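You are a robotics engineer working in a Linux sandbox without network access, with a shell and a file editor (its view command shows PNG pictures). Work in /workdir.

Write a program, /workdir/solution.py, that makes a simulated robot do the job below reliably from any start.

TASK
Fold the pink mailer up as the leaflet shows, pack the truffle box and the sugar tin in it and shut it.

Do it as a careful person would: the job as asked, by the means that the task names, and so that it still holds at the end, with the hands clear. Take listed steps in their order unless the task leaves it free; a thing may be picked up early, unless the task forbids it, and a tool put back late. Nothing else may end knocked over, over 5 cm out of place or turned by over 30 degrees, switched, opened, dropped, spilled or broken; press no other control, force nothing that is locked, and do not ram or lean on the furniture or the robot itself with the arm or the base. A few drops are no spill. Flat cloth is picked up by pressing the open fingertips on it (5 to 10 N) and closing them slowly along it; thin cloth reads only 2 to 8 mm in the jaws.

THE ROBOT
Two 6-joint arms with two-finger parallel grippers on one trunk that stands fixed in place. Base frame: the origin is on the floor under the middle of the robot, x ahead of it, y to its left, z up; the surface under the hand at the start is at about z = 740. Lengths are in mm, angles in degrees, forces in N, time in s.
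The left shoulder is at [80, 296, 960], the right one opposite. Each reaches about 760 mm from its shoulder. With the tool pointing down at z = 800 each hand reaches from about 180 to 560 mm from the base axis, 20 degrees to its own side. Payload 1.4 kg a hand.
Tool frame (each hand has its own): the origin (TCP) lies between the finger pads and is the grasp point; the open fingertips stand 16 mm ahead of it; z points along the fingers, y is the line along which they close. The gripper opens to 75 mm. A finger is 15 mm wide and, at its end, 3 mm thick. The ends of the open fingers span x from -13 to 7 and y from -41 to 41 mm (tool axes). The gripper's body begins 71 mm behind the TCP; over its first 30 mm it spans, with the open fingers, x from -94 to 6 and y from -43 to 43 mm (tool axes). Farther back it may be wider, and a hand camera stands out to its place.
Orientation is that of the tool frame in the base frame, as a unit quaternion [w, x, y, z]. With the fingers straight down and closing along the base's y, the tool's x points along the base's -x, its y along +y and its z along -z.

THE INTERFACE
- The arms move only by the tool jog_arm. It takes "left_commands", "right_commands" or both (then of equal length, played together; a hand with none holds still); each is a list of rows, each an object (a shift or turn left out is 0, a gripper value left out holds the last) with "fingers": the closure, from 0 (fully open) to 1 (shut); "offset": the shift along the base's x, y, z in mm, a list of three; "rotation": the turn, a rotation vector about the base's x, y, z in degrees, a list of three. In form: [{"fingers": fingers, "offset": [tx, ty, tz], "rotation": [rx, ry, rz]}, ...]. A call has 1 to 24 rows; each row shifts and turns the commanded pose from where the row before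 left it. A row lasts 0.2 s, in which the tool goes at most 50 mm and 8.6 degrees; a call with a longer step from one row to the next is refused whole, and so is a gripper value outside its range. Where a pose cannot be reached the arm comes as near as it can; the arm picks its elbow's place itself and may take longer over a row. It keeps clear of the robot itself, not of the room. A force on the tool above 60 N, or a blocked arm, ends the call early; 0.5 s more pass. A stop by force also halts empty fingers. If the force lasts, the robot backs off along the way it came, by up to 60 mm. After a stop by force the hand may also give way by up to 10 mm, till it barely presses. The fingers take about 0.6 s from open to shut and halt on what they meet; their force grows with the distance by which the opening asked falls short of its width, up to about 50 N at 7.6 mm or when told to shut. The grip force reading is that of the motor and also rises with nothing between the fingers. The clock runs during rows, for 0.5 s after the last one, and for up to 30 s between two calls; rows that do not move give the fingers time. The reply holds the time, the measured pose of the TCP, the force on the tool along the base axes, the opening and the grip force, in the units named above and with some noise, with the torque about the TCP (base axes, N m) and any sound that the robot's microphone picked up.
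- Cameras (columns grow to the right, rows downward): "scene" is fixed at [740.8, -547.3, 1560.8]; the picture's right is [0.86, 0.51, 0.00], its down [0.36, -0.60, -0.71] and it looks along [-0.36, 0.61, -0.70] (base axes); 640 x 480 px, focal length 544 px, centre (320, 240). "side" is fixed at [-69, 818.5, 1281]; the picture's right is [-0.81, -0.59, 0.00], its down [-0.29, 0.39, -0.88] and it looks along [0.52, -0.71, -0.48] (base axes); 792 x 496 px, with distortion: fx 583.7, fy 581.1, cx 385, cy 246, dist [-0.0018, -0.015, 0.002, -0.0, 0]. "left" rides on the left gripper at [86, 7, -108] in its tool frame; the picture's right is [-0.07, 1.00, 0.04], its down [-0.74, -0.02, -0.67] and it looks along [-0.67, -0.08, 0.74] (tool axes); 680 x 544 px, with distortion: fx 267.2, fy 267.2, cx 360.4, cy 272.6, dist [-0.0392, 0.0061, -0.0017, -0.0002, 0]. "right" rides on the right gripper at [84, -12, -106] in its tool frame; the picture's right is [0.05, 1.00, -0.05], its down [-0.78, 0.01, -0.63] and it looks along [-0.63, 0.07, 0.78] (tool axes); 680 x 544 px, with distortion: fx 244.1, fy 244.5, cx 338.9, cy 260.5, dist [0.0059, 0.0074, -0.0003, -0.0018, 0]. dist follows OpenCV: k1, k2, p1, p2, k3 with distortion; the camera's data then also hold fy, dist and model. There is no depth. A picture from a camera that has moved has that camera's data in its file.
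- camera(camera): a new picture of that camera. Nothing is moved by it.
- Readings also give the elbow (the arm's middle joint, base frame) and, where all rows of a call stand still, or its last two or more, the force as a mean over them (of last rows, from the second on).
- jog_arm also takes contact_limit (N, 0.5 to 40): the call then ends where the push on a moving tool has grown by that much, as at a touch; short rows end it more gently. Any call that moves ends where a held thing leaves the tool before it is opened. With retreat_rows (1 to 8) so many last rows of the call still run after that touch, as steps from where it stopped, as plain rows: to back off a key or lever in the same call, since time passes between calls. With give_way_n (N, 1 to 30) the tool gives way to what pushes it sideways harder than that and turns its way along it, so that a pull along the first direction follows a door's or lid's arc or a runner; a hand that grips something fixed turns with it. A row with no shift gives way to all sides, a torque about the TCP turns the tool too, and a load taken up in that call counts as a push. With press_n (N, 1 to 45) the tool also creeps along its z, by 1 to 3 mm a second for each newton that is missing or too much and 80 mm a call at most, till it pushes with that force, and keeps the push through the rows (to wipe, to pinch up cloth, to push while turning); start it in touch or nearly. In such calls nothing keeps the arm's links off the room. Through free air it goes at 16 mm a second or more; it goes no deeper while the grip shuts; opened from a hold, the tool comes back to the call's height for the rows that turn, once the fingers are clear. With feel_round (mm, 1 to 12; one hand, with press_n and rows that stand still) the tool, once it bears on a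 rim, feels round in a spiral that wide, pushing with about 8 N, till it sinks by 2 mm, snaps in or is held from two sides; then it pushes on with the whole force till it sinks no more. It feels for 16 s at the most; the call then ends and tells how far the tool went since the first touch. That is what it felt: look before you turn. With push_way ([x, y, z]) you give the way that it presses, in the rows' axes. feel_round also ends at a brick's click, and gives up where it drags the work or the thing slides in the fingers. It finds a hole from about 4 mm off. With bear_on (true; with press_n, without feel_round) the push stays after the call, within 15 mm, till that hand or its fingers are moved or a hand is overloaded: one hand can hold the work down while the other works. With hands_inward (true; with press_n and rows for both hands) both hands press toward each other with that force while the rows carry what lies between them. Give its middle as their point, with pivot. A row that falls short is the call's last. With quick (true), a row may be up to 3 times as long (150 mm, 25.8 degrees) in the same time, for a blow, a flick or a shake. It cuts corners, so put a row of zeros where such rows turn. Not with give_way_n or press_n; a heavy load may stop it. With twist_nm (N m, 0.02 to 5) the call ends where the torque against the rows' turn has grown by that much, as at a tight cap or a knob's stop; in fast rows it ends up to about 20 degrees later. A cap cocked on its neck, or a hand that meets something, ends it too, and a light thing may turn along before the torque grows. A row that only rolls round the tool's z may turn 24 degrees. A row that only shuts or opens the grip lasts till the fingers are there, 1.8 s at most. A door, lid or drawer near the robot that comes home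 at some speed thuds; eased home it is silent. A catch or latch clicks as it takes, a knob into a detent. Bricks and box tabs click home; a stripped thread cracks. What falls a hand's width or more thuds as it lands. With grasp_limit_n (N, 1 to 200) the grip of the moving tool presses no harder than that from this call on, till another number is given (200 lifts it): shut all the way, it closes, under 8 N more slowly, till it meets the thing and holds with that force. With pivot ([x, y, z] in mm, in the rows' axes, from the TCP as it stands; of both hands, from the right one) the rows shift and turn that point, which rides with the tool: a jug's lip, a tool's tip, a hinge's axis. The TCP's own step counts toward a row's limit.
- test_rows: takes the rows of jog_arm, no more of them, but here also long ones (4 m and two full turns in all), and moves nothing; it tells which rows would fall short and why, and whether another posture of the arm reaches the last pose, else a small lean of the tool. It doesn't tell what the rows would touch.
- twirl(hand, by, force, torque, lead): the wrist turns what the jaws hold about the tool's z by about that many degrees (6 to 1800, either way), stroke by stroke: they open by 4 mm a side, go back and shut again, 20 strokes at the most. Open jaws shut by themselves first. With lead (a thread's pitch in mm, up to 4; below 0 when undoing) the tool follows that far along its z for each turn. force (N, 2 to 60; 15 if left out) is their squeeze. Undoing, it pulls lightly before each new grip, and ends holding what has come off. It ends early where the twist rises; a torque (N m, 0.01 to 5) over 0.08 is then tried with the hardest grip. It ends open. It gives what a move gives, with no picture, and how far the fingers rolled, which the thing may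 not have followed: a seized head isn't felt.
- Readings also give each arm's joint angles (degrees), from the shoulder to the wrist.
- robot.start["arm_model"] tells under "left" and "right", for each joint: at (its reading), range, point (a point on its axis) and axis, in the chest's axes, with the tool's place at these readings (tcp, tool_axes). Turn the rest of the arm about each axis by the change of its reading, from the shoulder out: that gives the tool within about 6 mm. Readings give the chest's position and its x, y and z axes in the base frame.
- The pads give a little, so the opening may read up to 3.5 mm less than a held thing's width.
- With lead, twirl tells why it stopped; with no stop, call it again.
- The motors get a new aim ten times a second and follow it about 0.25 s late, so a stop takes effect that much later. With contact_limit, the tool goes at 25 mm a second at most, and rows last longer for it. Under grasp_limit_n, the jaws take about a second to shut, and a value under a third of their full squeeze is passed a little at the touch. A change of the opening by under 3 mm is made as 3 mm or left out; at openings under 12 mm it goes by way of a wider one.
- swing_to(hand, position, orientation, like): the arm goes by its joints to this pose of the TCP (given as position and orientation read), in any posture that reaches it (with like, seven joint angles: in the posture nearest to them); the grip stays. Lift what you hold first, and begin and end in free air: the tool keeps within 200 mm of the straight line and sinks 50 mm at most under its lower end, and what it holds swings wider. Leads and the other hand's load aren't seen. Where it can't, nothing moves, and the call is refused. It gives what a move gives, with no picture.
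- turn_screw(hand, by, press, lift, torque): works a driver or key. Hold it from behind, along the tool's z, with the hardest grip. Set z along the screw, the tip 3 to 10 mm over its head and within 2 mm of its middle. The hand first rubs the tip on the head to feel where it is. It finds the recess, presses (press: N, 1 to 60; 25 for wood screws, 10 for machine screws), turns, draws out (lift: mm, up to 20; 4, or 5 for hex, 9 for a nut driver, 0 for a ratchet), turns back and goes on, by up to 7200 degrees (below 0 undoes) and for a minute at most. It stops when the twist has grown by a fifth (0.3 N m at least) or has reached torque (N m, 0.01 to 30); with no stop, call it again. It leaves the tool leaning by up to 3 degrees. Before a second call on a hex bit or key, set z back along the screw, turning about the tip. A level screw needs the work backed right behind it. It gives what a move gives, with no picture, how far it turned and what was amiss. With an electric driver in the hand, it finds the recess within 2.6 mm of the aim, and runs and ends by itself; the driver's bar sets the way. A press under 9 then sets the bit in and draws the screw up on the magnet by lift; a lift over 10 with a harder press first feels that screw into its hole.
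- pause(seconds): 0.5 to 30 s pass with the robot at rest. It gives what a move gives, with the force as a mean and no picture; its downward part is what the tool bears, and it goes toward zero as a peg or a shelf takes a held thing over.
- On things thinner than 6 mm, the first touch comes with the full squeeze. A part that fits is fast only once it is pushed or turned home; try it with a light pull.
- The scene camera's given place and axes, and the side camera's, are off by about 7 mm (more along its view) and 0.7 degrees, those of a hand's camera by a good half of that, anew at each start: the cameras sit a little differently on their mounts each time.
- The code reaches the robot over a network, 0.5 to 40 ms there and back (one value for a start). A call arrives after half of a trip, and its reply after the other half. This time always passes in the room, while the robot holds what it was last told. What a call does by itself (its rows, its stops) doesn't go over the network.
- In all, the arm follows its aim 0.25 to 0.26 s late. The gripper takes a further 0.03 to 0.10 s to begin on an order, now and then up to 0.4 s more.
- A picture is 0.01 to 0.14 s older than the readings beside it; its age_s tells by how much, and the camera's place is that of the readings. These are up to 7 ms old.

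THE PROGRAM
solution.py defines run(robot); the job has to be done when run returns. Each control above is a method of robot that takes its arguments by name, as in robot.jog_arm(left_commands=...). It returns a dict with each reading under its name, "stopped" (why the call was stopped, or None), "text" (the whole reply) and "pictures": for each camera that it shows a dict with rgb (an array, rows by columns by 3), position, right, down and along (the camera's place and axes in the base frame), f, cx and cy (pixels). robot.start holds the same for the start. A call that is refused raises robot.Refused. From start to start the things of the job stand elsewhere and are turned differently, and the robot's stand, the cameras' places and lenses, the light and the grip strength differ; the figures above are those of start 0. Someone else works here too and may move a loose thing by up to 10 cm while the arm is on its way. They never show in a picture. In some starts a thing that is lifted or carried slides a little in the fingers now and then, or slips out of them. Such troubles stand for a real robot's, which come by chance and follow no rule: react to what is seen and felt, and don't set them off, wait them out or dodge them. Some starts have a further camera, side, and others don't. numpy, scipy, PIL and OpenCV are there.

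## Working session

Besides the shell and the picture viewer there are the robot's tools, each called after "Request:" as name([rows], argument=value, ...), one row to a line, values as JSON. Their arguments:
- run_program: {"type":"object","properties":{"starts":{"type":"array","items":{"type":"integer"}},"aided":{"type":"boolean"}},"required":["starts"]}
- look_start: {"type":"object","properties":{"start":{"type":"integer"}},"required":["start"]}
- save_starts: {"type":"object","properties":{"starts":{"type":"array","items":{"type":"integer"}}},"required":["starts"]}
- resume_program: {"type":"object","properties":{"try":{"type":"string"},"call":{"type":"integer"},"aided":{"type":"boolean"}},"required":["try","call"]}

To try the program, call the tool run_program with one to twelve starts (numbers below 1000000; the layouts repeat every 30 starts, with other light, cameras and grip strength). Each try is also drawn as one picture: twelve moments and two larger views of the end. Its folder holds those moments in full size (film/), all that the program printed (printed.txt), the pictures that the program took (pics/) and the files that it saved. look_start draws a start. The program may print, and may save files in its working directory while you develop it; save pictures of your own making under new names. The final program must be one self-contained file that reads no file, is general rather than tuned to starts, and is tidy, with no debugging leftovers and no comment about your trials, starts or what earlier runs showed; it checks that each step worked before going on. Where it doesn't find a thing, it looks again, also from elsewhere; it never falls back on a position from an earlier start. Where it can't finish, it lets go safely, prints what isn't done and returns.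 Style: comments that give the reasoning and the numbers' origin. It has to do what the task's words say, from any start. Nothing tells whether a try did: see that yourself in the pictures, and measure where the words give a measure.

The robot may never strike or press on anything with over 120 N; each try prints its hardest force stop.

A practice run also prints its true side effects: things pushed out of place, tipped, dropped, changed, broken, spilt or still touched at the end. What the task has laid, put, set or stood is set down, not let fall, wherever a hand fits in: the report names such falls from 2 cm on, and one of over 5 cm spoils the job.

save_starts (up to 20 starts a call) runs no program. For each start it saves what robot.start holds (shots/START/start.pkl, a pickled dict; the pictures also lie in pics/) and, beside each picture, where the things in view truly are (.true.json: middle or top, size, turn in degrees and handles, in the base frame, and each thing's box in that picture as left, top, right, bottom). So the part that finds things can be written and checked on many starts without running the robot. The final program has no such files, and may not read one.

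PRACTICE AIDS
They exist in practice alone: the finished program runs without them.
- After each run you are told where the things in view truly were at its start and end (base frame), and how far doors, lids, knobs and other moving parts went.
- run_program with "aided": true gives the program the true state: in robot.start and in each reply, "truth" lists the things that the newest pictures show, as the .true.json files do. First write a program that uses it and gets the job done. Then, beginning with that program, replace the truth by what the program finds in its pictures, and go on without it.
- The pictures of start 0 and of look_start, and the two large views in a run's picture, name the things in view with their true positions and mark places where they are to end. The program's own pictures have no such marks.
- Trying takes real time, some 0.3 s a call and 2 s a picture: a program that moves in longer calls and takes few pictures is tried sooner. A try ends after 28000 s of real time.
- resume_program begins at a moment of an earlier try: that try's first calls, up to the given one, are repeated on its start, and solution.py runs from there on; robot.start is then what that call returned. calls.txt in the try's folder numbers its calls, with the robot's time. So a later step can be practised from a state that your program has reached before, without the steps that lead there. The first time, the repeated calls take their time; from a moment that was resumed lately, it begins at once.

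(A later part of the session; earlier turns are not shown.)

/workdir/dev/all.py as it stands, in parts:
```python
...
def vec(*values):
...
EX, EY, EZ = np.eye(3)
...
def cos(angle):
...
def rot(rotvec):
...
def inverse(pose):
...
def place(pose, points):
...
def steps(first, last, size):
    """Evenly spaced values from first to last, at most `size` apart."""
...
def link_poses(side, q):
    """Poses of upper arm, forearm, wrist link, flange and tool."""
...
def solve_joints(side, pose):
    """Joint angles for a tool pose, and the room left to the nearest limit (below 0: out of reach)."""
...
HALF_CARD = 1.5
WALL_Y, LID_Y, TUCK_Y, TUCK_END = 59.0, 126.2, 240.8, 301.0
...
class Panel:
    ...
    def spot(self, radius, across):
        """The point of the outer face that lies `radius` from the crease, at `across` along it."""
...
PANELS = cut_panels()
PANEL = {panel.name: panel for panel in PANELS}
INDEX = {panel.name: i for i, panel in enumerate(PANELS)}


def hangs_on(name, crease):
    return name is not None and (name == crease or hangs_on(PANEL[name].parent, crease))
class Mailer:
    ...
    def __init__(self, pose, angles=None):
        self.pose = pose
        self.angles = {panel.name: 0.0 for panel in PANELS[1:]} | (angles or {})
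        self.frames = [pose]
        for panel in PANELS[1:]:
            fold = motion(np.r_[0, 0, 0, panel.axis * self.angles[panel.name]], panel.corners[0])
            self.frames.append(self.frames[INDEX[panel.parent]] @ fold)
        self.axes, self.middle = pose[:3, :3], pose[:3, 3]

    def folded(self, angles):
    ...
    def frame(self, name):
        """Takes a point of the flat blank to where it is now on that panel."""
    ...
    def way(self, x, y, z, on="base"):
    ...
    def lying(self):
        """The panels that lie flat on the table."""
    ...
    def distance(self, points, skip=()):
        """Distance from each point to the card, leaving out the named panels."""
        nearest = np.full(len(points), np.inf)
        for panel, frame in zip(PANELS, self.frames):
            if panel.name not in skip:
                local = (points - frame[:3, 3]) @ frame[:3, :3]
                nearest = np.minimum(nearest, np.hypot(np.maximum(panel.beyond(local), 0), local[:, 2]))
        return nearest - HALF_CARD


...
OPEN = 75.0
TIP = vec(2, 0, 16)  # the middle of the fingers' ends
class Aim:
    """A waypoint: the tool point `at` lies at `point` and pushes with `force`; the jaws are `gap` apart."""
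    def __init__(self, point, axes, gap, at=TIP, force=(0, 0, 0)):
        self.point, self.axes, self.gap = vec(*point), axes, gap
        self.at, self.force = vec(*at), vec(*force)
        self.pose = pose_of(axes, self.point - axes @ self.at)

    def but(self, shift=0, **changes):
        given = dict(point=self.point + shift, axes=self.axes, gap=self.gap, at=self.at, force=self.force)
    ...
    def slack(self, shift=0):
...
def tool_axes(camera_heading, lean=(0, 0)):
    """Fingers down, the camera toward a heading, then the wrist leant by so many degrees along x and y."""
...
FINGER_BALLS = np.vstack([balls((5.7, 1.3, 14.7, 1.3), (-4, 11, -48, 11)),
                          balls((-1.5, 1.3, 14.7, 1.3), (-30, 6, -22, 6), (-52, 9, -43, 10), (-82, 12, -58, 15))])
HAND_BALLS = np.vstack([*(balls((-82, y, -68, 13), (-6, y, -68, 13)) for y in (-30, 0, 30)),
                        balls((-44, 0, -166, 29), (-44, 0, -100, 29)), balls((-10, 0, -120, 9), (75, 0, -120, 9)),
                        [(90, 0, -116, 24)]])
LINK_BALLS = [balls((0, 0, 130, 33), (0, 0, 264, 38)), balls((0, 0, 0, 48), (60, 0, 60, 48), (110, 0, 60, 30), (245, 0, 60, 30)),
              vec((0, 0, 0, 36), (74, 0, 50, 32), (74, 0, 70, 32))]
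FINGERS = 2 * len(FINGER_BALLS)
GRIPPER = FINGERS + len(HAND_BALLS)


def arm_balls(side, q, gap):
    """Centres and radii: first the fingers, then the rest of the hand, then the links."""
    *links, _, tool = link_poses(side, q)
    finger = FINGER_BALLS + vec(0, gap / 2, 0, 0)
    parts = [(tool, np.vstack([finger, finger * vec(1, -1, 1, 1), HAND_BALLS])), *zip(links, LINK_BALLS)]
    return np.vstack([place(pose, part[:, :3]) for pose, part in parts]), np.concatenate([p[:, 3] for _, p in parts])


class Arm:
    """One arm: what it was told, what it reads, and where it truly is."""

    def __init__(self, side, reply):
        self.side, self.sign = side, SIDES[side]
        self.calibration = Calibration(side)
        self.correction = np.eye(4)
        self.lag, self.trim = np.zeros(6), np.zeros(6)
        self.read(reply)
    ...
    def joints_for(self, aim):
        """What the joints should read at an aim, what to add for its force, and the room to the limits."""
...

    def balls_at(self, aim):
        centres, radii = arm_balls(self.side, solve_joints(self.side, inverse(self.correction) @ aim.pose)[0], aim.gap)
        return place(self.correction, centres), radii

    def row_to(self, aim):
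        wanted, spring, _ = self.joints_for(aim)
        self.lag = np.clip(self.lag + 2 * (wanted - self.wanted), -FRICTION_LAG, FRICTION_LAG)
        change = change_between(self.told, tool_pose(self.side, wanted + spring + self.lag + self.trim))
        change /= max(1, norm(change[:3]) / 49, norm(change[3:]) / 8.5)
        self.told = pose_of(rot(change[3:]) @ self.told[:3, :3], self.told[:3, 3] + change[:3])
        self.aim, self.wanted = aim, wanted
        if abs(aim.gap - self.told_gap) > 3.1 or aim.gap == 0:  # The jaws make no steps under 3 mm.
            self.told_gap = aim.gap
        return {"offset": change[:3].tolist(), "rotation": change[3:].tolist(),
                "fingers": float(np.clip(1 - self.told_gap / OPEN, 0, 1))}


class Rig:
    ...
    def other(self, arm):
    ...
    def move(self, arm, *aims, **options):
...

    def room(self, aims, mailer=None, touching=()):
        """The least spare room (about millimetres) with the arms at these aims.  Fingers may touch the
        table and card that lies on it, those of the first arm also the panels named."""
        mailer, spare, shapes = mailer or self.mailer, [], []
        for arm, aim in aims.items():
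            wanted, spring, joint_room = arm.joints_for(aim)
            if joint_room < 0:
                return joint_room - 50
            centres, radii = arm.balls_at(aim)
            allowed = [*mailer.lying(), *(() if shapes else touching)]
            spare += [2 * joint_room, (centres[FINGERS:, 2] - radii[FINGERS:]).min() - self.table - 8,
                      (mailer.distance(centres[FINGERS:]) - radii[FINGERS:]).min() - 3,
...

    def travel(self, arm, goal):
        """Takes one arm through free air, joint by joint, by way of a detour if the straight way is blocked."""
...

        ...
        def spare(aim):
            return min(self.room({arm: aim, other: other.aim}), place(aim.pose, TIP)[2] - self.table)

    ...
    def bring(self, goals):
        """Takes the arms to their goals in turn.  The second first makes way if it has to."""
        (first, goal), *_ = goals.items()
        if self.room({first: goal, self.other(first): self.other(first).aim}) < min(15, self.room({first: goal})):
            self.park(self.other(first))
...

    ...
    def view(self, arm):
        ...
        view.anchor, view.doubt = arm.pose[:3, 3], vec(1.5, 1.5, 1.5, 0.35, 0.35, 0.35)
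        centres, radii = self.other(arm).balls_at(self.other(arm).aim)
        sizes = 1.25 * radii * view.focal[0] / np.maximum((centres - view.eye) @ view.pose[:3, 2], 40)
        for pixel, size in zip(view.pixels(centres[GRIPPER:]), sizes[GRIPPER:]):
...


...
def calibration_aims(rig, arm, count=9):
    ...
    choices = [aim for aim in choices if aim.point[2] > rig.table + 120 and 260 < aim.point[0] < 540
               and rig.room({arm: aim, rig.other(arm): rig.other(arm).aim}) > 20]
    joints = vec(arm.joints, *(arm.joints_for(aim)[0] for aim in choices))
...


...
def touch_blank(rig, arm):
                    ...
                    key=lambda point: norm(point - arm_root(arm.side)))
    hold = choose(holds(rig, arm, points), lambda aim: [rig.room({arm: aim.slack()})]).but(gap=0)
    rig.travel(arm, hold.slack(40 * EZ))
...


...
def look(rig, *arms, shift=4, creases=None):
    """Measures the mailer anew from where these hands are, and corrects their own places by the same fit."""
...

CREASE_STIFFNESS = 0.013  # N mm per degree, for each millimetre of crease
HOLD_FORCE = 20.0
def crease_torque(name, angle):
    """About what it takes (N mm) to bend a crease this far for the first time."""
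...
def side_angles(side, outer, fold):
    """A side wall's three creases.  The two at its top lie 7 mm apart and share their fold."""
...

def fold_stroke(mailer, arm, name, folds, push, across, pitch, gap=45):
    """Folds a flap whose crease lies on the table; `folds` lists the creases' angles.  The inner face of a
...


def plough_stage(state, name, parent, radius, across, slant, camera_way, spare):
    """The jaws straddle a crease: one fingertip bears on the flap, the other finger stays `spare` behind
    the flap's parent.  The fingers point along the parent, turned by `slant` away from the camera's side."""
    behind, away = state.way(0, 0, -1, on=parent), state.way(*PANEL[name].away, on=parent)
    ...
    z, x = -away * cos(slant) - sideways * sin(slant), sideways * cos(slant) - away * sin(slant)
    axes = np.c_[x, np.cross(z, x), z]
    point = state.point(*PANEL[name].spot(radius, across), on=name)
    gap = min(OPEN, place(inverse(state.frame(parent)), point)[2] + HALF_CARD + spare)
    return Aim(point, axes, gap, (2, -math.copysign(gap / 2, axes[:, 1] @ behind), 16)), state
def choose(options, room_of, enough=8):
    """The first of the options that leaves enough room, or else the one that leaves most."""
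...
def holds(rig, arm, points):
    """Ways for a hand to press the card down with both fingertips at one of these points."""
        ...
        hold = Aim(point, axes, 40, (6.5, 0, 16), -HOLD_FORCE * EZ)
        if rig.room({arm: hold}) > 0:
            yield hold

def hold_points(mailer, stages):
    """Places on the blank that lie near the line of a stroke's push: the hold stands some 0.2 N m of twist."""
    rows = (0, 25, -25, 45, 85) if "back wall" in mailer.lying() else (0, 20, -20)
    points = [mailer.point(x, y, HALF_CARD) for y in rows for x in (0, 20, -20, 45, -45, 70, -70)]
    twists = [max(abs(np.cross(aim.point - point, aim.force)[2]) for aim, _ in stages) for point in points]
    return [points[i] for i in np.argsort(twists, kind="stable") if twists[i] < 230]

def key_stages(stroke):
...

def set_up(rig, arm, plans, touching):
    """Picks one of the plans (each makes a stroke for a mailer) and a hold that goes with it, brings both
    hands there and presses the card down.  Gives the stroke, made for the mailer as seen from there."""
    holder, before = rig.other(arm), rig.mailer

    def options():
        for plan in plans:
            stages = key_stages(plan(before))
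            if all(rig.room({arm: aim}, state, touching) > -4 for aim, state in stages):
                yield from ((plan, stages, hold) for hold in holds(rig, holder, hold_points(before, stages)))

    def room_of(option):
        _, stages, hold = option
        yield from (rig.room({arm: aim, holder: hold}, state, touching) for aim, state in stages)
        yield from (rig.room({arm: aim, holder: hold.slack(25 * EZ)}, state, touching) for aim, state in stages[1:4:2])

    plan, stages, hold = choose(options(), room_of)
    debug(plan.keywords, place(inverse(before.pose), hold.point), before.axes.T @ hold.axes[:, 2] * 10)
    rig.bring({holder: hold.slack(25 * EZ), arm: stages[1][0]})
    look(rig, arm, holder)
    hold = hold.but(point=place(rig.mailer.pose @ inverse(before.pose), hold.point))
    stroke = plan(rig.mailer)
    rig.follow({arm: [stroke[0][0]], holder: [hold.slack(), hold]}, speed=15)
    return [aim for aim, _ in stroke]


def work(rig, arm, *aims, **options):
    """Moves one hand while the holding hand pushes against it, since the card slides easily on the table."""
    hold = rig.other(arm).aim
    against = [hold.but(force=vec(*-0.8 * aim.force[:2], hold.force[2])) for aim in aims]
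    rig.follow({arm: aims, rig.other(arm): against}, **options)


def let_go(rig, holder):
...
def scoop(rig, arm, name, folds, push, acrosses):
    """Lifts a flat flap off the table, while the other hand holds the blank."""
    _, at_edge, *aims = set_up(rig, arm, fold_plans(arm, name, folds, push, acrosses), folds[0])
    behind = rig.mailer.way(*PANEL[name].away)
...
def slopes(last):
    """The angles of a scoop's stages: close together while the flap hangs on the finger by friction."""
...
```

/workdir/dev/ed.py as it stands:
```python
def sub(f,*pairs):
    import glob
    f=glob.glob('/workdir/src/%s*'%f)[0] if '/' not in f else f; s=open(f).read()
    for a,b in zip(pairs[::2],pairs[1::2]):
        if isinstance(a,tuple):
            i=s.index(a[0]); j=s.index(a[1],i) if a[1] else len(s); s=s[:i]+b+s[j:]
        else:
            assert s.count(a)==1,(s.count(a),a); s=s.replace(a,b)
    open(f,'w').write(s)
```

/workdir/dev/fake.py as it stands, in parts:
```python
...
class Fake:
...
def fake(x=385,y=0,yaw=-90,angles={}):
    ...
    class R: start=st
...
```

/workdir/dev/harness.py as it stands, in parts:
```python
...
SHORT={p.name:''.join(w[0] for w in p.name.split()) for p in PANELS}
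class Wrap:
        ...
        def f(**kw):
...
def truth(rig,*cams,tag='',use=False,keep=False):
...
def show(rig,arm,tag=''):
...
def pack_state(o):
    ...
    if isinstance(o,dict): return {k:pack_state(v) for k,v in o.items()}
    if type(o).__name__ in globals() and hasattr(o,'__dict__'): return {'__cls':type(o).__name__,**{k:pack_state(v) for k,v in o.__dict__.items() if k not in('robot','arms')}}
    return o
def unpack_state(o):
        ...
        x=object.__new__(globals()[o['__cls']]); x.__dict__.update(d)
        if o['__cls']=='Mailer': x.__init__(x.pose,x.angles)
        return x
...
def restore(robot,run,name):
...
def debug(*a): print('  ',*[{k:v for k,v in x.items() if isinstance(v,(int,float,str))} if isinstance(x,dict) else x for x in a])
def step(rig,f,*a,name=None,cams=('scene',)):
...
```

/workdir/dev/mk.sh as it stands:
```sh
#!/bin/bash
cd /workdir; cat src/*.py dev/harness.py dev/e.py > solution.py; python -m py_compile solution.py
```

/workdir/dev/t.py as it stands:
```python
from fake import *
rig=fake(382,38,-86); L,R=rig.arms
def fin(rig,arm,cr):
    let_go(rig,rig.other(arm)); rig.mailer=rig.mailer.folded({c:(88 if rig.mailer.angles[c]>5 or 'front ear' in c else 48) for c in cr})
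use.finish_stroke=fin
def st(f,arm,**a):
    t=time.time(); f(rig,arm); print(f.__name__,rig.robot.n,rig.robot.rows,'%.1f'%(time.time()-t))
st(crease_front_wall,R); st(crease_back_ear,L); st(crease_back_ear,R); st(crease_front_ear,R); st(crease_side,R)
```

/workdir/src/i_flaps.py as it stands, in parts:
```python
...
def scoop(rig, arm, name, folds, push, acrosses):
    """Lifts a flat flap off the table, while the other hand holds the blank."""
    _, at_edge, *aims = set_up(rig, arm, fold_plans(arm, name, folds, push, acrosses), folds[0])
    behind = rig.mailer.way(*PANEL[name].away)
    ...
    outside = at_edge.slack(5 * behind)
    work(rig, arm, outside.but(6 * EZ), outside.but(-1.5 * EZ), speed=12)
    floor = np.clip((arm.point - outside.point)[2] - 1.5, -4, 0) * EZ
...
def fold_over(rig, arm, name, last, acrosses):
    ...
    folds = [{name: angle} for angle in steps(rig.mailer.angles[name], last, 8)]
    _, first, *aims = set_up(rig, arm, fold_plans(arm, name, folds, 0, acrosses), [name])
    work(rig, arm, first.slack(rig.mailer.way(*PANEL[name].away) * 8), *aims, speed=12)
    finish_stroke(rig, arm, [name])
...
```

Request:
resume_program(try="024_start21", call=53, aided=true)

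```text
start 21: the program crashed; ended at 250 s after 75 calls; force stops 0; side effects: none; picture: runs/028_start21/film.png
truly, at the start (base frame, mm): pink mailer middle [382.0, 38.0, 747.0], turned -86.0 degrees; truffle box middle [544.0, 301.0, 755.0], turned 23.0 degrees; pink mailer inside top [386.0, 38.0, 748.0], turned -86.0 degrees; sugar tin middle [346.0, -356.0, 754.0], turned 160.0 degrees; pink mailer right front ear middle [300.0, -85.0, 747.0], turned to -0.0 degrees (shut 90.0, open 0.0); pink mailer right wall top middle [394.0, -126.0, 746.0], turned to 0.0 degrees (shut 90.0, open 0.0); pink mailer right outer wall middle [392.0, -89.0, 747.0], turned to -0.0 degrees (shut 90.0, open 0.0); pink mailer right inner wall middle [397.0, -162.0, 746.0], turned to 0.0 degrees (shut 90.0, open 0.0); copper post middle [259.0, 445.0, 776.0], turned 49.0 degrees; copper post middle [250.0, 502.0, 776.0], turned -23.0 degrees; copper post middle [292.0, 380.0, 776.0], turned -50.0 degrees; pink mailer front wall middle [290.0, 30.0, 747.0], turned to 0.0 degrees (shut 90.0, open 0.0); copper post middle [254.0, 605.0, 776.0], turned -49.0 degrees; pink mailer right back ear middle [482.0, -71.0, 747.0], turned to -0.0 degrees (shut 90.0, open 0.0); pink mailer back wall middle [474.0, 45.0, 747.0], turned to 0.0 degrees (shut 90.0, open 0.0); napkin holder middle [477.0, 493.0, 760.0], turned -79.0 degrees
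truly, at the end (base frame, mm): pink mailer middle [382.0, 37.0, 746.0], turned -86.0 degrees; truffle box middle [544.0, 301.0, 755.0], turned 23.0 degrees; pink mailer inside top [386.0, 38.0, 748.0], turned -86.0 degrees; sugar tin middle [346.0, -356.0, 754.0], turned 160.0 degrees; pink mailer right back ear middle [480.0, -47.0, 773.0], turned to 86.4 degrees (shut 90.0, open 0.0); pink mailer left back ear middle [466.0, 136.0, 773.0], turned to 86.4 degrees (shut 90.0, open 0.0); pink mailer back wall middle [474.0, 45.0, 747.0], turned to 0.0 degrees (shut 90.0, open 0.0); pink mailer left outer wall middle [372.0, 164.0, 747.0], turned to 0.0 degrees (shut 90.0, open 0.0); pink mailer left wall top middle [369.0, 201.0, 747.0], turned to -0.0 degrees (shut 90.0, open 0.0); pink mailer right lid wing middle [573.0, -55.0, 747.0], turned to 0.0 degrees (shut 90.0, open 0.0); pink mailer right outer wall middle [392.0, -89.0, 747.0], turned to 0.0 degrees (shut 90.0, open 0.0); pink mailer lid middle [565.0, 52.0, 747.0], turned to 0.0 degrees (shut 90.0, open 0.0); pink mailer front wall middle [290.0, 30.0, 747.0], turned to 0.3 degrees (shut 90.0, open 0.0); pink mailer left front ear middle [282.0, 146.0, 747.0], turned to 0.0 degrees (shut 90.0, open 0.0); pink mailer right wall top middle [394.0, -126.0, 747.0], turned to -0.0 degrees (shut 90.0, open 0.0); pink mailer left lid wing middle [557.0, 158.0, 747.0], turned to 0.0 degrees (shut 90.0, open 0.0)
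truly, parts that move: pink mailer right front ear turns from 90 (shut) to 0 (open) degrees: -0 at the start, -0.1 to -0 on the way, 0 at the end; pink mailer right wall top turns from 90 (shut) to 0 (open) degrees: 0 at the start, 0 to 0 on the way, -0 at the end; pink mailer right outer wall turns from 90 (shut) to 0 (open) degrees: -0 at the start, -0 to -0 on the way, 0 at the end; pink mailer right inner wall turns from 90 (shut) to 0 (open) degrees: 0 at the start, 0 to 0 on the way, -0 at the end; pink mailer front wall turns from 90 (shut) to 0 (open) degrees: 0 at the start, 0 to 0.3 on the way, 0.3 at the end; pink mailer right back ear turns from 90 (shut) to 0 (open) degrees: -0 at the start, -0 to 143.1 on the way, 86.4 at the end; pink mailer back wall turns from 90 (shut) to 0 (open) degrees: 0 at the start, 0 to 0 on the way, 0 at the end; pink mailer left inner wall turns from 90 (shut) to 0 (open) degrees: -0 at the start, -0 to -0 on the way, -0 at the end
all_r
   room 16
   {'name': 'front wall', 'push': 9, 'across': 45, 'pitch': 12} [20.  85.   1.5] [ 5.9 -2.6 -7.7]
  #61  r [  46.1 -127.1   -1.4] err [ 1.1 -1.6  1.2] push [-0.2  9.1 -0.7] w 45.5
  #66 TRUE  [382, 38, 747] -86  
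   room 15
   {'name': 'front wall', 'push': 0, 'across': 28, 'pitch': 24} [-70.   85.    1.5] [ 1.3  2.2 -9.7]
  #78 TRUE  [382, 38, 747] -86  
CK crease_front_wall_r call 78 t 163
== crease_back_ear_l
   room 26
   {'name': 'left back ear', 'push': 9, 'across': 85, 'pitch': 0} [70.  85.   1.5] [-1.3  2.3 -9.7]
  #86  l [-146.7   82.7   -1.2] err [-0.7 -2.3  2.1] push [ 9.   0.3 -1.1] w 45.8
  #91 TRUE  [382, 38, 747] -86  lbe=45
   room 15
   {'name': 'left back ear', 'push': 0, 'across': 85, 'pitch': 0} [45.  85.   1.5] [-6.2  1.5 -7.7]
  #103 TRUE  [382, 38, 747] -86  lbe=86
CK crease_back_ear_l call 103 t 207
== crease_back_ear_r
   room 8
   {'name': 'right back ear', 'push': 9, 'across': 85, 'pitch': 12} [-45.   85.    1.5] [ 0.6  4.7 -8.8]
   travel -3
   travel -4
  #111  r [147.1  84.8  -0.3] err [ 1.1 -0.2  1.7] push [-9.   0.5 -1.4] w 45.5
  #116 TRUE  [382, 38, 747] -86  lbe=86 rbe=42
   room 11
   {'name': 'right back ear', 'push': 0, 'across': 85, 'pitch': 12} [-45.   45.    1.5] [ 3.7  5.2 -7.7]
  #127 TRUE  [382, 37, 746] -86  lbe=86 rbe=86
CK crease_back_ear_r call 127 t 250
== crease_front_ear_r
  #128 TRUE  [382, 37, 746] -86  lbe=86 rbe=86
Traceback (most recent call last):
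  File "solution.py", line 1218, in run
    step(rig,crease_front_wall,R); step(rig,crease_back_ear,L); step(rig,crease_back_ear,R); step(rig,crease_front_ear,R); step(rig,crease_side,R)
                                                                                             ~~~~^^^^^^^^^^^^^^^^^^^^^^^^
  File "solution.py", line 1212, in step
    try: f(rig,*a)
         ~^^^^^^^^
  File "solution.py", line 1141, in crease_front_ear
    _, *aims = set_up(rig, arm, plans, (name, "front wall"))
               ~~~~~~^^^^^^^^^^^^^^^^^^^^^^^^^^^^^^^^^^^^^^^
  File "solution.py", line 1034, in set_up
    plan, stages, hold = choose(options(), room_of)
                         ~~~~~~^^^^^^^^^^^^^^^^^^^^
  File "solution.py", line 991, in choose
    raise Trouble("the hands find no room")
<run_path>.Trouble: the hands find no room
```

```bash
cd /workdir/dev; grep -v CK ../runs/025_start21/printed.txt | tail -17; cat > e.py <<'E'
CHEAT=True; VERBOSE=False
_work=work
def work(rig,arm,*aims,**o):
    if len(aims)<10: return _work(rig,arm,*aims,**o)
    for i in range(0,14,2):
        _work(rig,arm,*aims[i:i+2],**o); show(rig,arm); truth(rig,'right')
def run(robot):
    rig=restore(robot,'024_start21','cal'); L,R=rig.arms
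    scoop(rig,R,'front wall',[{'front wall':a} for a in slopes(100)],9,[45])
E
./mk.sh
```

```text
10 0 3 1 fl -0.9 [0.7 0.4] [ 2.8 -0.3] -> 0.5 [-111.    17.2] [ 1.3 -1. ]
10 0 5.5 1 fl -0.9 [0.  0.6] [ 5.4 -0.8] -> 8.0 [-125.5    8.7] [5.1 1.5]
10 0 5.5 6 fl -0.9 [0.2 0.8] [ 5.5 -1.1] -> 7.9 [-125.9    9.3] [5.3 1.5]
10 0 9 1 fl -1.2 [-0.9  0.1] [ 9.2 -0.6] -> 7.8 [-127.1    8.2] [8.5 1.6]
20 0 3 1 fl -0.2 [1.5 1.4] [ 2.8 -0.9] -> 0.7 [-110.2   18.6] [ 1.  -0.1]
20 0 5.5 1 fl -0.3 [0.4 1.2] [ 5.3 -0.5] -> 8.1 [-125.6    9.5] [5.  1.6]
20 0 5.5 6 fl -0.1 [0.4 1.3] [ 5.6 -0.6] -> 1.0 [-100.8   24.4] [ 2.2 -1.1]
20 0 9 1 fl -0.1 [-0.7  0.6] [ 9.1 -0.6] -> 8.2 [-126.7    8.5] [8. 2.]
5 0 3 1 fl -1.1 [-0.1  0.5] [ 2.9 -0.4] -> 0.1 [-117.9    9.4] [1.7 2.1]
5 0 5.5 1 fl -1.3 [-1.   0.5] [ 5.8 -1.4] -> 7.5 [-126.1    8.2] [5.5 1.4]
5 0 5.5 6 fl -1.4 [ 0.1 -0. ] [ 5.6 -0.8] -> 7.9 [-125.4    8.5] [5.4 1.6]
5 0 9 1 fl -1.4 [-0.7 -1. ] [ 9.2 -0.2] -> 9.8 [-126.7    9.6] [ 9.1 -0.1]
10 25 3 1 fl 0.1 [0.3 1.3] [ 3.3 -1.8] -> 0.6 [-102.8   22.5] [ 1.2 -2.9]
10 25 5.5 1 fl 0.1 [-0.8  1. ] [ 5.9 -2. ] -> 0.0 [-98.4  20.7] [2.  0.3]
10 25 5.5 6 fl -0.1 [-0.6  1.5] [ 5.8 -1.9] -> 0.0 [-101.7   20.2] [ 2.8 -1.5]
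10 25 9 1 fl -0.1 [-1.6  0.8] [ 9.3 -1.1] -> 8.3 [-127.5    9.1] [8.7 1.3]
```

Request:
resume_program(try="024_start21", call=53, aided=true)

```text
start 21: the program ran to its end; ended at 132 s after 25 calls; force stops 0; side effects: none; picture: runs/029_start21/film.png
truly, at the start (base frame, mm): pink mailer middle [382.0, 38.0, 747.0], turned -86.0 degrees; truffle box middle [544.0, 301.0, 755.0], turned 23.0 degrees; pink mailer inside top [386.0, 38.0, 748.0], turned -86.0 degrees; sugar tin middle [346.0, -356.0, 754.0], turned 160.0 degrees; pink mailer right front ear middle [300.0, -85.0, 747.0], turned to -0.0 degrees (shut 90.0, open 0.0); pink mailer right wall top middle [394.0, -126.0, 746.0], turned to 0.0 degrees (shut 90.0, open 0.0); pink mailer right outer wall middle [392.0, -89.0, 747.0], turned to -0.0 degrees (shut 90.0, open 0.0); pink mailer right inner wall middle [397.0, -162.0, 746.0], turned to 0.0 degrees (shut 90.0, open 0.0); copper post middle [259.0, 445.0, 776.0], turned 49.0 degrees; copper post middle [250.0, 502.0, 776.0], turned -23.0 degrees; copper post middle [292.0, 380.0, 776.0], turned -50.0 degrees; pink mailer front wall middle [290.0, 30.0, 747.0], turned to 0.0 degrees (shut 90.0, open 0.0); copper post middle [254.0, 605.0, 776.0], turned -49.0 degrees; pink mailer right back ear middle [482.0, -71.0, 747.0], turned to -0.0 degrees (shut 90.0, open 0.0); pink mailer back wall middle [474.0, 45.0, 747.0], turned to 0.0 degrees (shut 90.0, open 0.0); napkin holder middle [477.0, 493.0, 760.0], turned -79.0 degrees
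truly, at the end (base frame, mm): pink mailer middle [382.0, 38.0, 747.0], turned -86.0 degrees; truffle box middle [544.0, 301.0, 755.0], turned 23.0 degrees; pink mailer inside top [386.0, 38.0, 748.0], turned -86.0 degrees; sugar tin middle [346.0, -356.0, 754.0], turned 160.0 degrees; pink mailer back wall middle [474.0, 45.0, 746.0], turned to 0.0 degrees (shut 90.0, open 0.0); pink mailer front wall middle [290.0, 31.0, 747.0], turned to 0.3 degrees (shut 90.0, open 0.0); pink mailer lid middle [565.0, 52.0, 747.0], turned to 0.0 degrees (shut 90.0, open 0.0); pink mailer right back ear middle [481.0, -71.0, 747.0], turned to 0.0 degrees (shut 90.0, open 0.0); pink mailer right front ear middle [300.0, -85.0, 747.0], turned to -0.0 degrees (shut 90.0, open 0.0); pink mailer right outer wall middle [391.0, -89.0, 747.0], turned to 0.1 degrees (shut 90.0, open 0.0); pink mailer left back ear middle [464.0, 161.0, 747.0], turned to 0.0 degrees (shut 90.0, open 0.0); pink mailer right lid wing middle [573.0, -55.0, 747.0], turned to 0.0 degrees (shut 90.0, open 0.0); pink mailer right wall top middle [394.0, -126.0, 747.0], turned to -0.0 degrees (shut 90.0, open 0.0); pink mailer left lid wing middle [557.0, 158.0, 747.0], turned to 0.0 degrees (shut 90.0, open 0.0); pink mailer left front ear middle [282.0, 147.0, 747.0], turned to -0.0 degrees (shut 90.0, open 0.0); pink mailer left outer wall middle [372.0, 164.0, 747.0], turned to 0.1 degrees (shut 90.0, open 0.0)
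truly, parts that move: pink mailer right front ear turns from 90 (shut) to 0 (open) degrees: -0 at the start, -0 to -0 on the way, -0 at the end; pink mailer right wall top turns from 90 (shut) to 0 (open) degrees: 0 at the start, 0 to 0 on the way, -0 at the end; pink mailer right outer wall turns from 90 (shut) to 0 (open) degrees: -0 at the start, -0 to 1.3 on the way, 0.1 at the end; pink mailer right inner wall turns from 90 (shut) to 0 (open) degrees: 0 at the start, 0 to 0 on the way, 0 at the end; pink mailer front wall turns from 90 (shut) to 0 (open) degrees: 0 at the start, 0 to 3.6 on the way, 0.3 at the end; pink mailer right back ear turns from 90 (shut) to 0 (open) degrees: -0 at the start, -0 to -0 on the way, 0 at the end; pink mailer back wall turns from 90 (shut) to 0 (open) degrees: 0 at the start, 0 to 7.4 on the way, 0 at the end; pink mailer left inner wall turns from 90 (shut) to 0 (open) degrees: -0 at the start, -0 to -0 on the way, -0 at the end
   room 16
   {'name': 'front wall', 'push': 9, 'across': 45, 'pitch': 12} [20.  85.   1.5] [ 5.9 -2.6 -7.7]
  #61  r [  44.9 -126.8   -1. ] err [-0.1 -1.3  1.3] push [-0.3  9.2 -1.3] w 45.6
  #62  r [  44.8 -126.7    1.9] err [-0.2 -0.3 -0.4] push [-0.1  9.  -0.2] w 45.5
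  #63 TRUE  [382, 38, 747] -86 1 
  #64  r [  44.7 -127.1    6. ] err [-0.3 -1.  -0.9] push [0.2 8.9 0.6] w 45.4
  #65 TRUE  [382, 38, 748] -86 2 fw=1 bw=2
  #66  r [  44.9 -126.3   10.1] err [-0.1 -1.  -1.4] push [0.3 8.7 0.7] w 45.5
  #67 TRUE  [382, 38, 749] -86 3 fw=2 bw=3
  #68  r [  44.3 -124.6   20.6] err [-0.7 -2.4 -2.1] push [ 0.4  7.6 -0.6] w 45.4
  #69 TRUE  [382, 38, 752] -86 5 fw=3 bw=6 low=1 row=1
  #70  r [  44.2 -122.6   27.8] err [-0.3 -5.8 -3.2] push [ 0.6  6.4 -0.8] w 45.4
  #71 TRUE  [382, 38, 754] -86 7 fw=4 bw=7 low=1 row=1
  #72  r [ 43.  -97.2  38.9] err [-0.8 12.1  1.5] push [-0.   2.6 -1.6] w 44.8
  #73 TRUE  [382, 38, 747] -86  
  #74  r [ 38.9 -83.4  45.4] err [-4.2 16.8  2.9] push [-0.1  0.2 -0.9] w 44.8
  #75 TRUE  [382, 38, 747] -86
```

```bash
cd /workdir/dev; python - <<'E'
from ed import sub
sub('h_','def hold_points(mailer, stages):','def hold_points(mailer, stages, name):',
'''Places on the blank that lie near the line of a stroke's push: the hold stands some 0.2 N m of twist."""
    rows = (0, 25, -25, 45, 85) if "back wall" in mailer.lying() else (0, 20, -20)''','''Places on the blank that lie near the line of a stroke's push, as the hold stands only some 0.2 N m
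    of twist.  They keep off the base's rim, about which the base would tip."""
    rows = (85, 40, 20) if PANEL[name].parent == "back wall" else (0, 20, -20, 35)''',
'hold_points(before, stages)','hold_points(before, stages, touching[0])',
'CREASE_STIFFNESS = 0.013','CREASE_STIFFNESS = 0.016',
'across, pitch, gap=45):','across, pitch, gap=36):')
sub('i_','acrosses), folds[0])','acrosses), list(folds[0]))','slopes(100)','slopes(88)')
# cache what room() works out per aim
sub('e_',('        mailer, spare, shapes =','    def travel'),'''        mailer, spare = mailer or self.mailer, []
        shapes = [arm.shape_at(aim) for arm, aim in aims.items()]
        for (centres, _, own_room), allowed in zip(shapes, (touching, ())):
            if own_room < -50:
                return own_room
            spare += [own_room, (centres[:, 2] - RADII)[FINGERS:].min() - self.table - 8,
                      (mailer.distance(centres[FINGERS:]) - RADII[FINGERS:]).min() - 3,
                      (mailer.distance(centres[:FINGERS], [*mailer.lying(), *allowed]) - RADII[:FINGERS]).min() * 2]
        if len(shapes) == 2:
            true, told = (cdist(shapes[0][k], shapes[1][k]) - RADII - RADII[:, None] for k in (0, 1))
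            spare += [true.min() - 3, told[GRIPPER:].min() - 22, told[:, GRIPPER:].min() - 22]
        return min(spare)

''',
('def arm_balls','class Arm'),'''RADII = np.vstack([FINGER_BALLS, FINGER_BALLS, HAND_BALLS, *LINK_BALLS])[:, 3]


def arm_balls(side, q, gap):
    """The balls' centres: first the fingers, then the rest of the hand, then the links."""
    *links, _, tool = link_poses(side, q)
    finger = FINGER_BALLS + vec(0, gap / 2, 0, 0)
    parts = [(tool, np.vstack([finger, finger * vec(1, -1, 1, 1), HAND_BALLS])), *zip(links, LINK_BALLS)]
    return np.vstack([place(pose, part[:, :3]) for pose, part in parts])


''','len(HAND_BALLS)\n\n\nRADII','len(HAND_BALLS)\nRADII',
('    def balls_at','    def row_to'),'''    def shape_at(self, aim):
        """The arm's balls where they are and where they are commanded to be, and its room to its own limits.
        The robot keeps itself clear by the commanded posture, and keeps its hands 160 mm ahead of its middle."""
        if self.side not in aim.shapes:
            wanted, spring, joint_room = self.joints_for(aim)
            q = solve_joints(self.side, inverse(self.correction) @ aim.pose)[0]
            told = arm_balls(self.side, wanted + spring, aim.gap)
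            room = min(2 * joint_room, (told[:, 0] - RADII)[np.r_[:GRIPPER, -3:0]].min() - 160)
            aim.shapes[self.side] = (place(self.correction, arm_balls(self.side, q, aim.gap)), told,
                                     room if joint_room > 0 else joint_room - 50)
        return aim.shapes[self.side]

''','''self.point - axes @ self.at)
''','''self.point - axes @ self.at)
        self.shapes = {}
''','centres, radii = self.other(arm).balls_at(self.other(arm).aim)','centres = self.other(arm).shape_at(self.other(arm).aim)[0]','1.25 * radii','1.25 * RADII')
sub('b_',('        nearest = np.full(len(points), np.inf)\n        for panel, frame',None),'''        keep = [i for i, panel in enumerate(PANELS) if panel.name not in skip]
        offsets = self.planes[keep] @ np.c_[points, np.ones(len(points))].T
        return np.hypot(offsets[:, 1:].max(1, initial=0), offsets[:, 0]).min(0, initial=1e4) - HALF_CARD


''','''        self.axes, self.middle =''','''        self.planes = PLANES @ np.linalg.inv(self.frames)
        self.axes, self.middle =''','''INDEX = {panel.name: i for i, panel in enumerate(PANELS)}
''','''INDEX = {panel.name: i for i, panel in enumerate(PANELS)}
# Each panel's own plane, and those through its sides (repeated up to eight).
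PLANES = np.array([[(0, 0, 1, 0), *np.resize(np.c_[panel.outward, -panel.limits], (8, 4))] for panel in PANELS])
''')
sub('./harness.py',"not in('robot','arms')","not in('robot','arms','shapes')","        if o['__cls']=='Mailer'","        if o['__cls']=='Aim': x.shapes={}\n        if o['__cls']=='Mailer'")
E
python t.py; cat > e.py <<'E'
CHEAT=True; VERBOSE=False
def run(robot):
    rig=restore(robot,'028_start21','crease_back_ear_r'); L,R=rig.arms
    step(rig,crease_front_wall,R); step(rig,crease_front_ear,R); step(rig,crease_side,R)
E
./mk.sh
```

```text
   room 11
   {'name': 'front wall', 'push': 9, 'across': 28, 'pitch': 36} [20.  35.   1.5] [ 6.4  0.3 -7.7]
   travel -4
   room 3
   {'name': 'front wall', 'push': 0, 'across': 28, 'pitch': 36} [-45.   35.    1.5] [ 6.  -2.2 -7.7]
crease_front_wall 16 180 5.6
   room 33
   {'name': 'left back ear', 'push': 9, 'across': 85, 'pitch': 0} [70.  85.   1.5] [-1.3  2.2 -9.7]
   room 14
   {'name': 'left back ear', 'push': 0, 'across': 85, 'pitch': 0} [70.  85.   1.5] [-4.5  1.2 -8.8]
crease_back_ear 33 367 0.4
   room 8
   {'name': 'right back ear', 'push': 9, 'across': 85, 'pitch': 0} [ 0.  85.   1.5] [ 5.6  3.1 -7.7]
   travel -5
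   room 13
   {'name': 'right back ear', 'push': 0, 'across': 85, 'pitch': 12} [-70.   20.    1.5] [ 2.6  3.9 -8.8]
   travel -5
   travel -2
crease_back_ear 48 526 3.5
   room 11
   {'name': 'right front ear', 'radius': 40, 'across': -90, 'slant': -48} [ 0.  -0.   1.5] [ 5.7 -3.  -7.7]
   travel -5
   travel -15
crease_front_ear 55 641 4.7
   room 9
   {'name': 'right inner wall', 'push': 7, 'across': 0, 'pitch': 0} [20.  -0.   1.5] [ 6.4 -0.  -7.7]
   travel -2
crease_side 63 737 2.4
```

```bash
cd /workdir/dev; python - <<'E'
from ed import sub
sub('h_','slant, camera_way, spare):','slant, camera_way, spare, roll=0):',
'''turned by `slant` away from the camera's side."""''','''slanting away from the camera's side, and
    the hand is rolled backward about the crease by `roll`."""''',
'axes = np.c_[x, np.cross(z, x), z]','axes = rot(-roll * state.way(*PANEL[name].axis, on=parent)) @ np.c_[x, np.cross(z, x), z]',
'min(OPEN, place(inverse(state.frame(parent)), point)[2] + HALF_CARD + spare)','min(OPEN, (place(inverse(state.frame(parent)), point)[2] + HALF_CARD + spare) / cos(roll))',
('def set_up','def work'),'''def set_up(rig, arm, plans, touching):
    """Picks one of the plans (each makes a stroke for a mailer) and brings the hand to its start.  The other
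    hand presses the card down, unless it already holds it.  Gives the aims, for the mailer as seen from there."""
    holder, before = rig.other(arm), rig.mailer
    holding = holder.aim.force.any()

    def options():
        for plan in plans:
            stages = key_stages(plan(before))
            if all(rig.room({arm: aim}, state, touching) > -4 for aim, state in stages):
                for hold in [holder.aim] if holding else holds(rig, holder, hold_points(before, stages, touching[0])):
                    yield plan, stages, hold, hold if holding else hold.slack(25 * EZ)

    def room_of(option):
        _, stages, hold, above = option
        yield from (rig.room({arm: aim, holder: hold}, state, touching) for aim, state in stages)
        yield from (rig.room({arm: aim, holder: above}, state, touching) for aim, state in stages[1:4:2])

    plan, stages, hold, above = choose(options(), room_of)
    debug(plan.keywords, place(inverse(before.pose), hold.point), before.axes.T @ hold.axes[:, 2] * 10)
    if holding:
        rig.travel(arm, stages[1][0])
        look(rig, arm)
    else:
        rig.bring({holder: above, arm: stages[1][0]})
        look(rig, arm, holder)
        hold = hold.but(point=place(rig.mailer.pose @ inverse(before.pose), hold.point))
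        rig.move(holder, hold.slack(), hold, speed=15)
    return [aim for aim, _ in plan(rig.mailer)]


''')
sub('i_','_, at_edge, *aims','start, at_edge, *aims','work(rig, arm, outside.but(6','work(rig, arm, start, outside.but(6',
'_, first, *aims','start, first, *aims','work(rig, arm, first.slack(','work(rig, arm, start, first.slack(','_, *aims = set_up','aims = set_up')
open('../src/i_flaps.py','a').write('''def ear_stroke(mailer, side, tilt):
    """Takes a back ear by its faces and pulls the back wall up by it.  The ear swivels in the grip."""
    ear = f"{side} back ear"

    def stage(angle, gap, off=0):
        state = mailer.folded({"back wall": angle, ear: np.interp(angle, (0, 60), (mailer.angles[ear], 90))})
        axes = mailer.axes @ tool_axes(-90, (0, -np.interp(angle, (0, 80), (12, tilt))))
        point = state.point(*PANEL[ear].spot(36, 88) + HALF_CARD * EZ, on=ear)
        lever = np.cross(mailer.way(1, 0, 0), point - mailer.point(0, WALL_Y, 0))
        force = lever / (lever @ lever) * crease_torque("back wall", angle) * (gap == 0)
        return Aim(point - off * axes[:, 2], axes, gap, (0, 0, 12), force), state

    first = max(mailer.angles["back wall"], 0)
    return [stage(first, 36, 50), stage(first, 36), *(stage(angle, 0) for angle in steps(first, 90, 6))]


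def raise_back_wall(rig, arm):
    """Leaves the hand holding the back wall upright and the tray down, both by the ear."""
    ear = f"{arm.side} back ear"
    start, astride, *aims = set_up(rig, arm, (partial(ear_stroke, side=arm.side, tilt=t) for t in (46, 42, 50)), ["back wall", ear])
    rig.move(arm, start, astride, speed=15)
    rig.move(arm, astride.but(gap=0), rest=5, grasp_limit_n=10)
    show(rig, arm)
    work(rig, arm, *aims)
    show(rig, arm)
    rig.move(arm, aims[-1].but(force=-8 * EZ), grasp_limit_n=200)
    show(rig, arm)
    rig.mailer = rig.mailer.folded({"back wall": 90, ear: 90})
    let_go(rig, rig.other(arm))
    look(rig, rig.other(arm), creases={"back wall": 5})


def roll_stroke(mailer, side, across, slant, radius=42):
    """One finger tips the inner wall inward, which lifts the outer wall enough for the other finger to get
    under it.  Together they raise the side, roll the inner wall down over the ears and pinch it home."""
    name = f"{side} inner wall"

    def stage(outer, fold, spare=0, roll=10):
        state = mailer.folded(side_angles(side, outer, fold))
        return plough_stage(state, name, f"{side} outer wall", radius, across, slant, -EY, spare, roll)

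    def leading(outer, fold, off=0):
        state = mailer.folded(side_angles(side, outer, fold))
        return under[0].but(point=state.point(*PANEL[name].spot(radius, across) - off * EZ, on=name)), state

    under, home = stage(40, 105, 6, 5), stage(90, 180, -4, 0)
    now = mailer.angles[f"{side} outer wall"], mailer.angles[f"{side} wall top"] + mailer.angles[name]
    start = leading(*now, 15)
    opened = home[0].but(point=place(home[0].pose, TIP), at=TIP, gap=34)
    return [(start[0].but(-25 * start[0].axes[:, 2]), mailer), start,
            *(leading(*angles) for angles in steps(now, (40, 105), 10)),
            *(stage(outer, 110) for outer in steps(48, 90, 7)),
            *(stage(90, fold, roll=(180 - fold) / 7) for fold in steps(118, 174, 8)), *[home] * 4,
            (opened, home[1]), (opened, home[1]), (opened.but(-75 * opened.axes[:, 2]), home[1])]


def roll_side(rig, arm):
    walls = list(side_angles(arm.side, 90, 180))
    plans = (partial(roll_stroke, side=arm.side, across=across, slant=slant) for across in (0, -10) for slant in (32, 40))
    aims = set_up(rig, arm, plans, [*walls, f"{arm.side} front ear", f"{arm.side} back ear"])
    work(rig, arm, *aims, speed=12)
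    rig.mailer = rig.mailer.folded(side_angles(arm.side, 90, 180))
    look(rig, arm, creases={wall: 5 for wall in walls})


''')
E
cat > t.py <<'E'
from fake import *
rig=fake(382,38,-86); L,R=rig.arms
def fin(rig,arm,cr):
    let_go(rig,rig.other(arm)); rig.mailer=rig.mailer.folded(side_angles(arm.side,8,68) if len(cr)==3 else {c:(88 if rig.mailer.angles[c]>5 or 'front ear' in c else 44) for c in cr})
use.finish_stroke=fin
def st(f,arm,**a):
    t=time.time(); f(rig,arm); print(f.__name__,rig.robot.n,rig.robot.rows,'%.1f'%(time.time()-t))
rig.mailer=rig.mailer.folded({k:88 for k in('front wall','left back ear','right back ear','right front ear')})
st(crease_side,R); st(raise_back_wall,L); st(roll_side,R)
E
python t.py
```

```text
   room 9
   {'name': 'right inner wall', 'push': 7, 'across': 0, 'pitch': 0} [20.  -0.   1.5] [ 6.4 -0.  -7.7]
   travel -2
crease_side 9 98 0.5
   room 1
   {'side': 'left', 'tilt': 42} [ 0.  -0.   1.5] [-5.9  2.5 -7.7]
   travel -10
raise_back_wall 19 200 1.2
   room -3
   {'side': 'right', 'across': 0, 'slant': 32} [-90.  23.  29.] [ 0.   6.7 -7.4]Traceback (most recent call last):
  File "/workdir/dev/t.py", line 9, in <module>
    st(crease_side,R); st(raise_back_wall,L); st(roll_side,R)
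                                              ~~^^^^^^^^^^^^^
  File "/workdir/dev/t.py", line 7, in st
    t=time.time(); f(rig,arm); print(f.__name__,rig.robot.n,rig.robot.rows,'%.1f'%(time.time()-t))
                   ~^^^^^^^^^
  File "/workdir/dev/all.py", line 1216, in roll_side
    aims = set_up(rig, arm, plans, [*walls, f"{arm.side} front ear", f"{arm.side} back ear"])
  File "/workdir/dev/all.py", line 1045, in set_up
    rig.travel(arm, stages[1][0])
    ~~~~~~~~~~^^^^^^^^^^^^^^^^^^^
  File "/workdir/dev/all.py", line 789, in travel
    raise Trouble(f"no free way for the {arm.side} arm")
use.Trouble: no free way for the right arm
```

```bash
cd /workdir/dev; cat >> harness.py <<'E'
def bname(i):
    n=len(FINGER_BALLS)
    if i<FINGERS: return 'f(%d,%d)'%(FINGER_BALLS[i%n,0],FINGER_BALLS[i%n,2])
    if i<GRIPPER: return 'h(%d,%d)'%(HAND_BALLS[i-FINGERS,0],HAND_BALLS[i-FINGERS,2])
    return 'link%d'%(i-len(RADII))
def why(rig,aims,M=None,touching=(),lim=10):
    M=M or rig.mailer; out=[]; sh=[a.shape_at(b) for a,b in aims.items()]
    for (c,told,own),al,(a,aim) in zip(sh,(touching,()),aims.items()):
        s=a.side[0]; w=a.joints_for(aim); out+=[(own,s+' own %s'%np.round(w[0]+w[1]).astype(int))]
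        d=(c[:,2]-RADII)[FINGERS:]-rig.table-8; out+=[(d.min(),s+' table '+bname(d.argmin()+FINGERS))]
        for p in PANELS:
            d=M.distance(c,[n for n in PANEL if n!=p.name])-RADII; d[FINGERS:]-=3; d[:FINGERS]*=2
            if p.name in [*M.lying(),*al]: d[:FINGERS]=99
            out+=[(d.min(),s+' %s %s'%(SHORT[p.name],bname(d.argmin())))]
    if len(sh)==2:
        for k in (0,1):
            d=cdist(sh[0][k],sh[1][k])-RADII-RADII[:,None]-(3,22)[k]
            if k: d[:GRIPPER,:GRIPPER]=99
            i,j=np.unravel_index(d.argmin(),d.shape); out+=[(d.min(),'arms %s %s'%(bname(i),bname(j)))]
    return '; '.join('%.0f %s'%o for o in sorted(out)[:3] if o[0]<lim)
def whys(rig,arm,stroke,touching,hold=None,lim=8):
    last=None
    for i,(aim,st) in enumerate(stroke):
        w=why(rig,{arm:aim,**({rig.other(arm):hold} if hold else {})},st,touching,lim)
        if w and w!=last: print(' ',i,w)
        last=w
E
cat > t.py <<'E'
from fake import *
rig=fake(382,38,-86); L,R=rig.arms
rig.mailer=rig.mailer.folded({k:88 for k in('front wall','left back ear','right back ear','right front ear')}|side_angles('right',8,68))
for t in (42,50): print(t); whys(rig,L,ear_stroke(rig.mailer,'left',t),['left back ear'])
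raise_back_wall(rig,L)
whys(rig,R,roll_stroke(rig.mailer,'right',0,32),[n for n in PANEL if 'right' in n and 'wing' not in n])
print(why(rig,{R:R.aim,L:L.aim}))
E
python t.py
```

```text
42
50
   room 1
   {'side': 'left', 'tilt': 42} [ 0.  -0.   1.5] [-5.9  2.5 -7.7]
   travel -10
-4 arms h(-82,-68) link-1; -3 l lbe f(-12,0); 8 r tf link-1
```

```bash
cd /workdir/dev; sed -i 's/twists\[i\] < 230/twists[i] < 320/; s/some 0.2 N m/some 0.3 N m/' ../src/h_*.py; cat > t.py <<'E'
from fake import *
rig=fake(382,38,-86); L,R=rig.arms
rig.mailer=rig.mailer.folded({k:88 for k in('front wall','left back ear','right back ear','right front ear')}|side_angles('right',8,68))
raise_back_wall(rig,L)
whys(rig,R,roll_stroke(rig.mailer,'right',0,32),[n for n in PANEL if 'right' in n and 'wing' not in n],L.aim)
print(why(rig,{R:R.aim,L:L.aim})); roll_side(rig,R)
E
python t.py 2>&1 | tail -12
```

```text
Traceback (most recent call last):
  File "/workdir/dev/t.py", line 6, in <module>
    print(why(rig,{R:R.aim,L:L.aim})); roll_side(rig,R)
                                       ~~~~~~~~~^^^^^^^
  File "/workdir/dev/all.py", line 1216, in roll_side
    aims = set_up(rig, arm, plans, [*walls, f"{arm.side} front ear", f"{arm.side} back ear"])
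  File "/workdir/dev/all.py", line 1045, in set_up
    rig.travel(arm, stages[1][0])
    ~~~~~~~~~~^^^^^^^^^^^^^^^^^^^
  File "/workdir/dev/all.py", line 789, in travel
    raise Trouble(f"no free way for the {arm.side} arm")
use.Trouble: no free way for the right arm
```

```bash
cd /workdir/dev; python t.py 2>/dev/null | cut -c1-150 | awk 'NR<5||NR%5==0||/room|side/' ; python t.py 2>/dev/null | tail -3 | head -1; sed -n 1,12p cfit.py | cut -c1-220
```

```text
   room 1
   {'side': 'left', 'tilt': 42} [ 0.  -0.   1.5] [-5.9  2.5 -7.7]
   travel -10
  0 -3 l lbe f(-12,0)
-4 arms h(-82,-68) link-1; -3 l lbe f(-12,0); 8 r tf link-1
   room -3
   {'side': 'right', 'across': 0, 'slant': 32} [-90.  23.  29.] [ 0.   6.7 -7.4]
-4 arms h(-82,-68) link-1; -3 l lbe f(-12,0); 8 r tf link-1
import sys,re; sys.path.insert(0,'dev')
from lib0 import *
from collections import Counter,defaultdict
out=pickle.load(open('runs/010_start7/c.pkl','rb'))
print(Counter(m for o in out for m in re.findall(r'row \d+: ([a-z ]+)',o[2])))
def seg(a,b,r,nm,n=None):
    a,b=np.array(a,float),np.array(b,float); n=n or int(np.linalg.norm(b-a)/max(r*.5,5))+2
    return [(a+(b-a)*t,r,nm) for t in np.linspace(0,1,n)]
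def spheres(h,q):
    P,M=fk(h,q,True); S=[]; R=M[5]@R0
    def add(o,Q,L): S.extend((o+Q@p,r,nm) for p,r,nm in L)
    add(P[0],M[1],seg((0,0,0),(0,0,264),33,'upper'))
```

```bash
cd /workdir/dev; python - <<'E'
from ed import sub
sub('e_',('    def room(','    def travel'),'''    def room(self, arm, aim, beside=None, mailer=None, touching=()):
        """An arm's least spare room (about millimetres) at an aim, with the other arm at the aim `beside`.
        The fingers may touch the table, card that lies on it and the panels named."""
        mailer = mailer or self.mailer
        centres, told, own_room = arm.shape_at(aim)
        if own_room < -50:
            return own_room
        spare = [own_room, (centres[:, 2] - RADII)[FINGERS:].min() - self.table - 8,
                 (mailer.distance(centres[FINGERS:]) - RADII[FINGERS:]).min() - 3,
                 (mailer.distance(centres[:FINGERS], [*mailer.lying(), *touching]) - RADII[:FINGERS]).min() * 2]
        if beside:
            others = self.other(arm).shape_at(beside)
            true, told = (cdist(*pair) - RADII - RADII[:, None] for pair in zip((centres, told), others))
            spare += [true.min() - 3, told[GRIPPER:].min() - 22, told[:, GRIPPER:].min() - 22]
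        return min(spare)

''','self.room({arm: aim, other: other.aim})','self.room(arm, aim, other.aim)',
'self.room({first: goal, self.other(first): self.other(first).aim}) < min(15, self.room({first: goal}))','self.room(first, goal, self.other(first).aim) < min(15, self.room(first, goal))')
sub('g_','rig.room({arm: aim, rig.other(arm): rig.other(arm).aim})','rig.room(arm, aim, rig.other(arm).aim)','rig.room({arm: aim.slack()})','rig.room(arm, aim.slack())')
sub('h_','rig.room({arm: hold})','rig.room(arm, hold)','rig.room({arm: aim}, state, touching)','rig.room(arm, aim, None, state, touching)',
('        yield from (rig.room({arm: aim, holder: hold}','    plan, stages, hold, above = choose'),'''        yield from (rig.room(arm, aim, hold, state, touching) for aim, state in stages)
        if not holding:
            yield from (rig.room(holder, above, aim, state) for aim, state in stages[1:4:2])
            yield from (rig.room(holder, hold, None, state) for _, state in stages)

''','(0, 20, -20, 35)','(0, 12, 24, -20, 35)')
E
python t.py 2>&1 | grep -v "^  [0-9]* -3 l lbe f(-12,0)$" | tail -12
```

```text
   room 1
   {'side': 'left', 'tilt': 42} [ 0.  -0.   1.5] [-5.9  2.5 -7.7]
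-4 arms h(-82,-68) link-1; -3 l lbe f(-12,0); 8 r tf link-1
   room 15
   {'side': 'right', 'across': 0, 'slant': 32} [-90.  23.  29.] [ 0.   6.7 -7.4]
   travel -6
```

```bash
cd /workdir/dev; cat > e.py <<'E'
CHEAT=True; VERBOSE=False
def run(robot):
    rig=restore(robot,'024_start21','cal'); L,R=rig.arms
    step(rig,crease_front_wall,R); step(rig,crease_back_ear,L); step(rig,crease_back_ear,R); step(rig,crease_front_ear,R); step(rig,crease_side,R)
    step(rig,raise_back_wall,L); step(rig,roll_side,R)
E
./mk.sh
```

```text
(no output)
```

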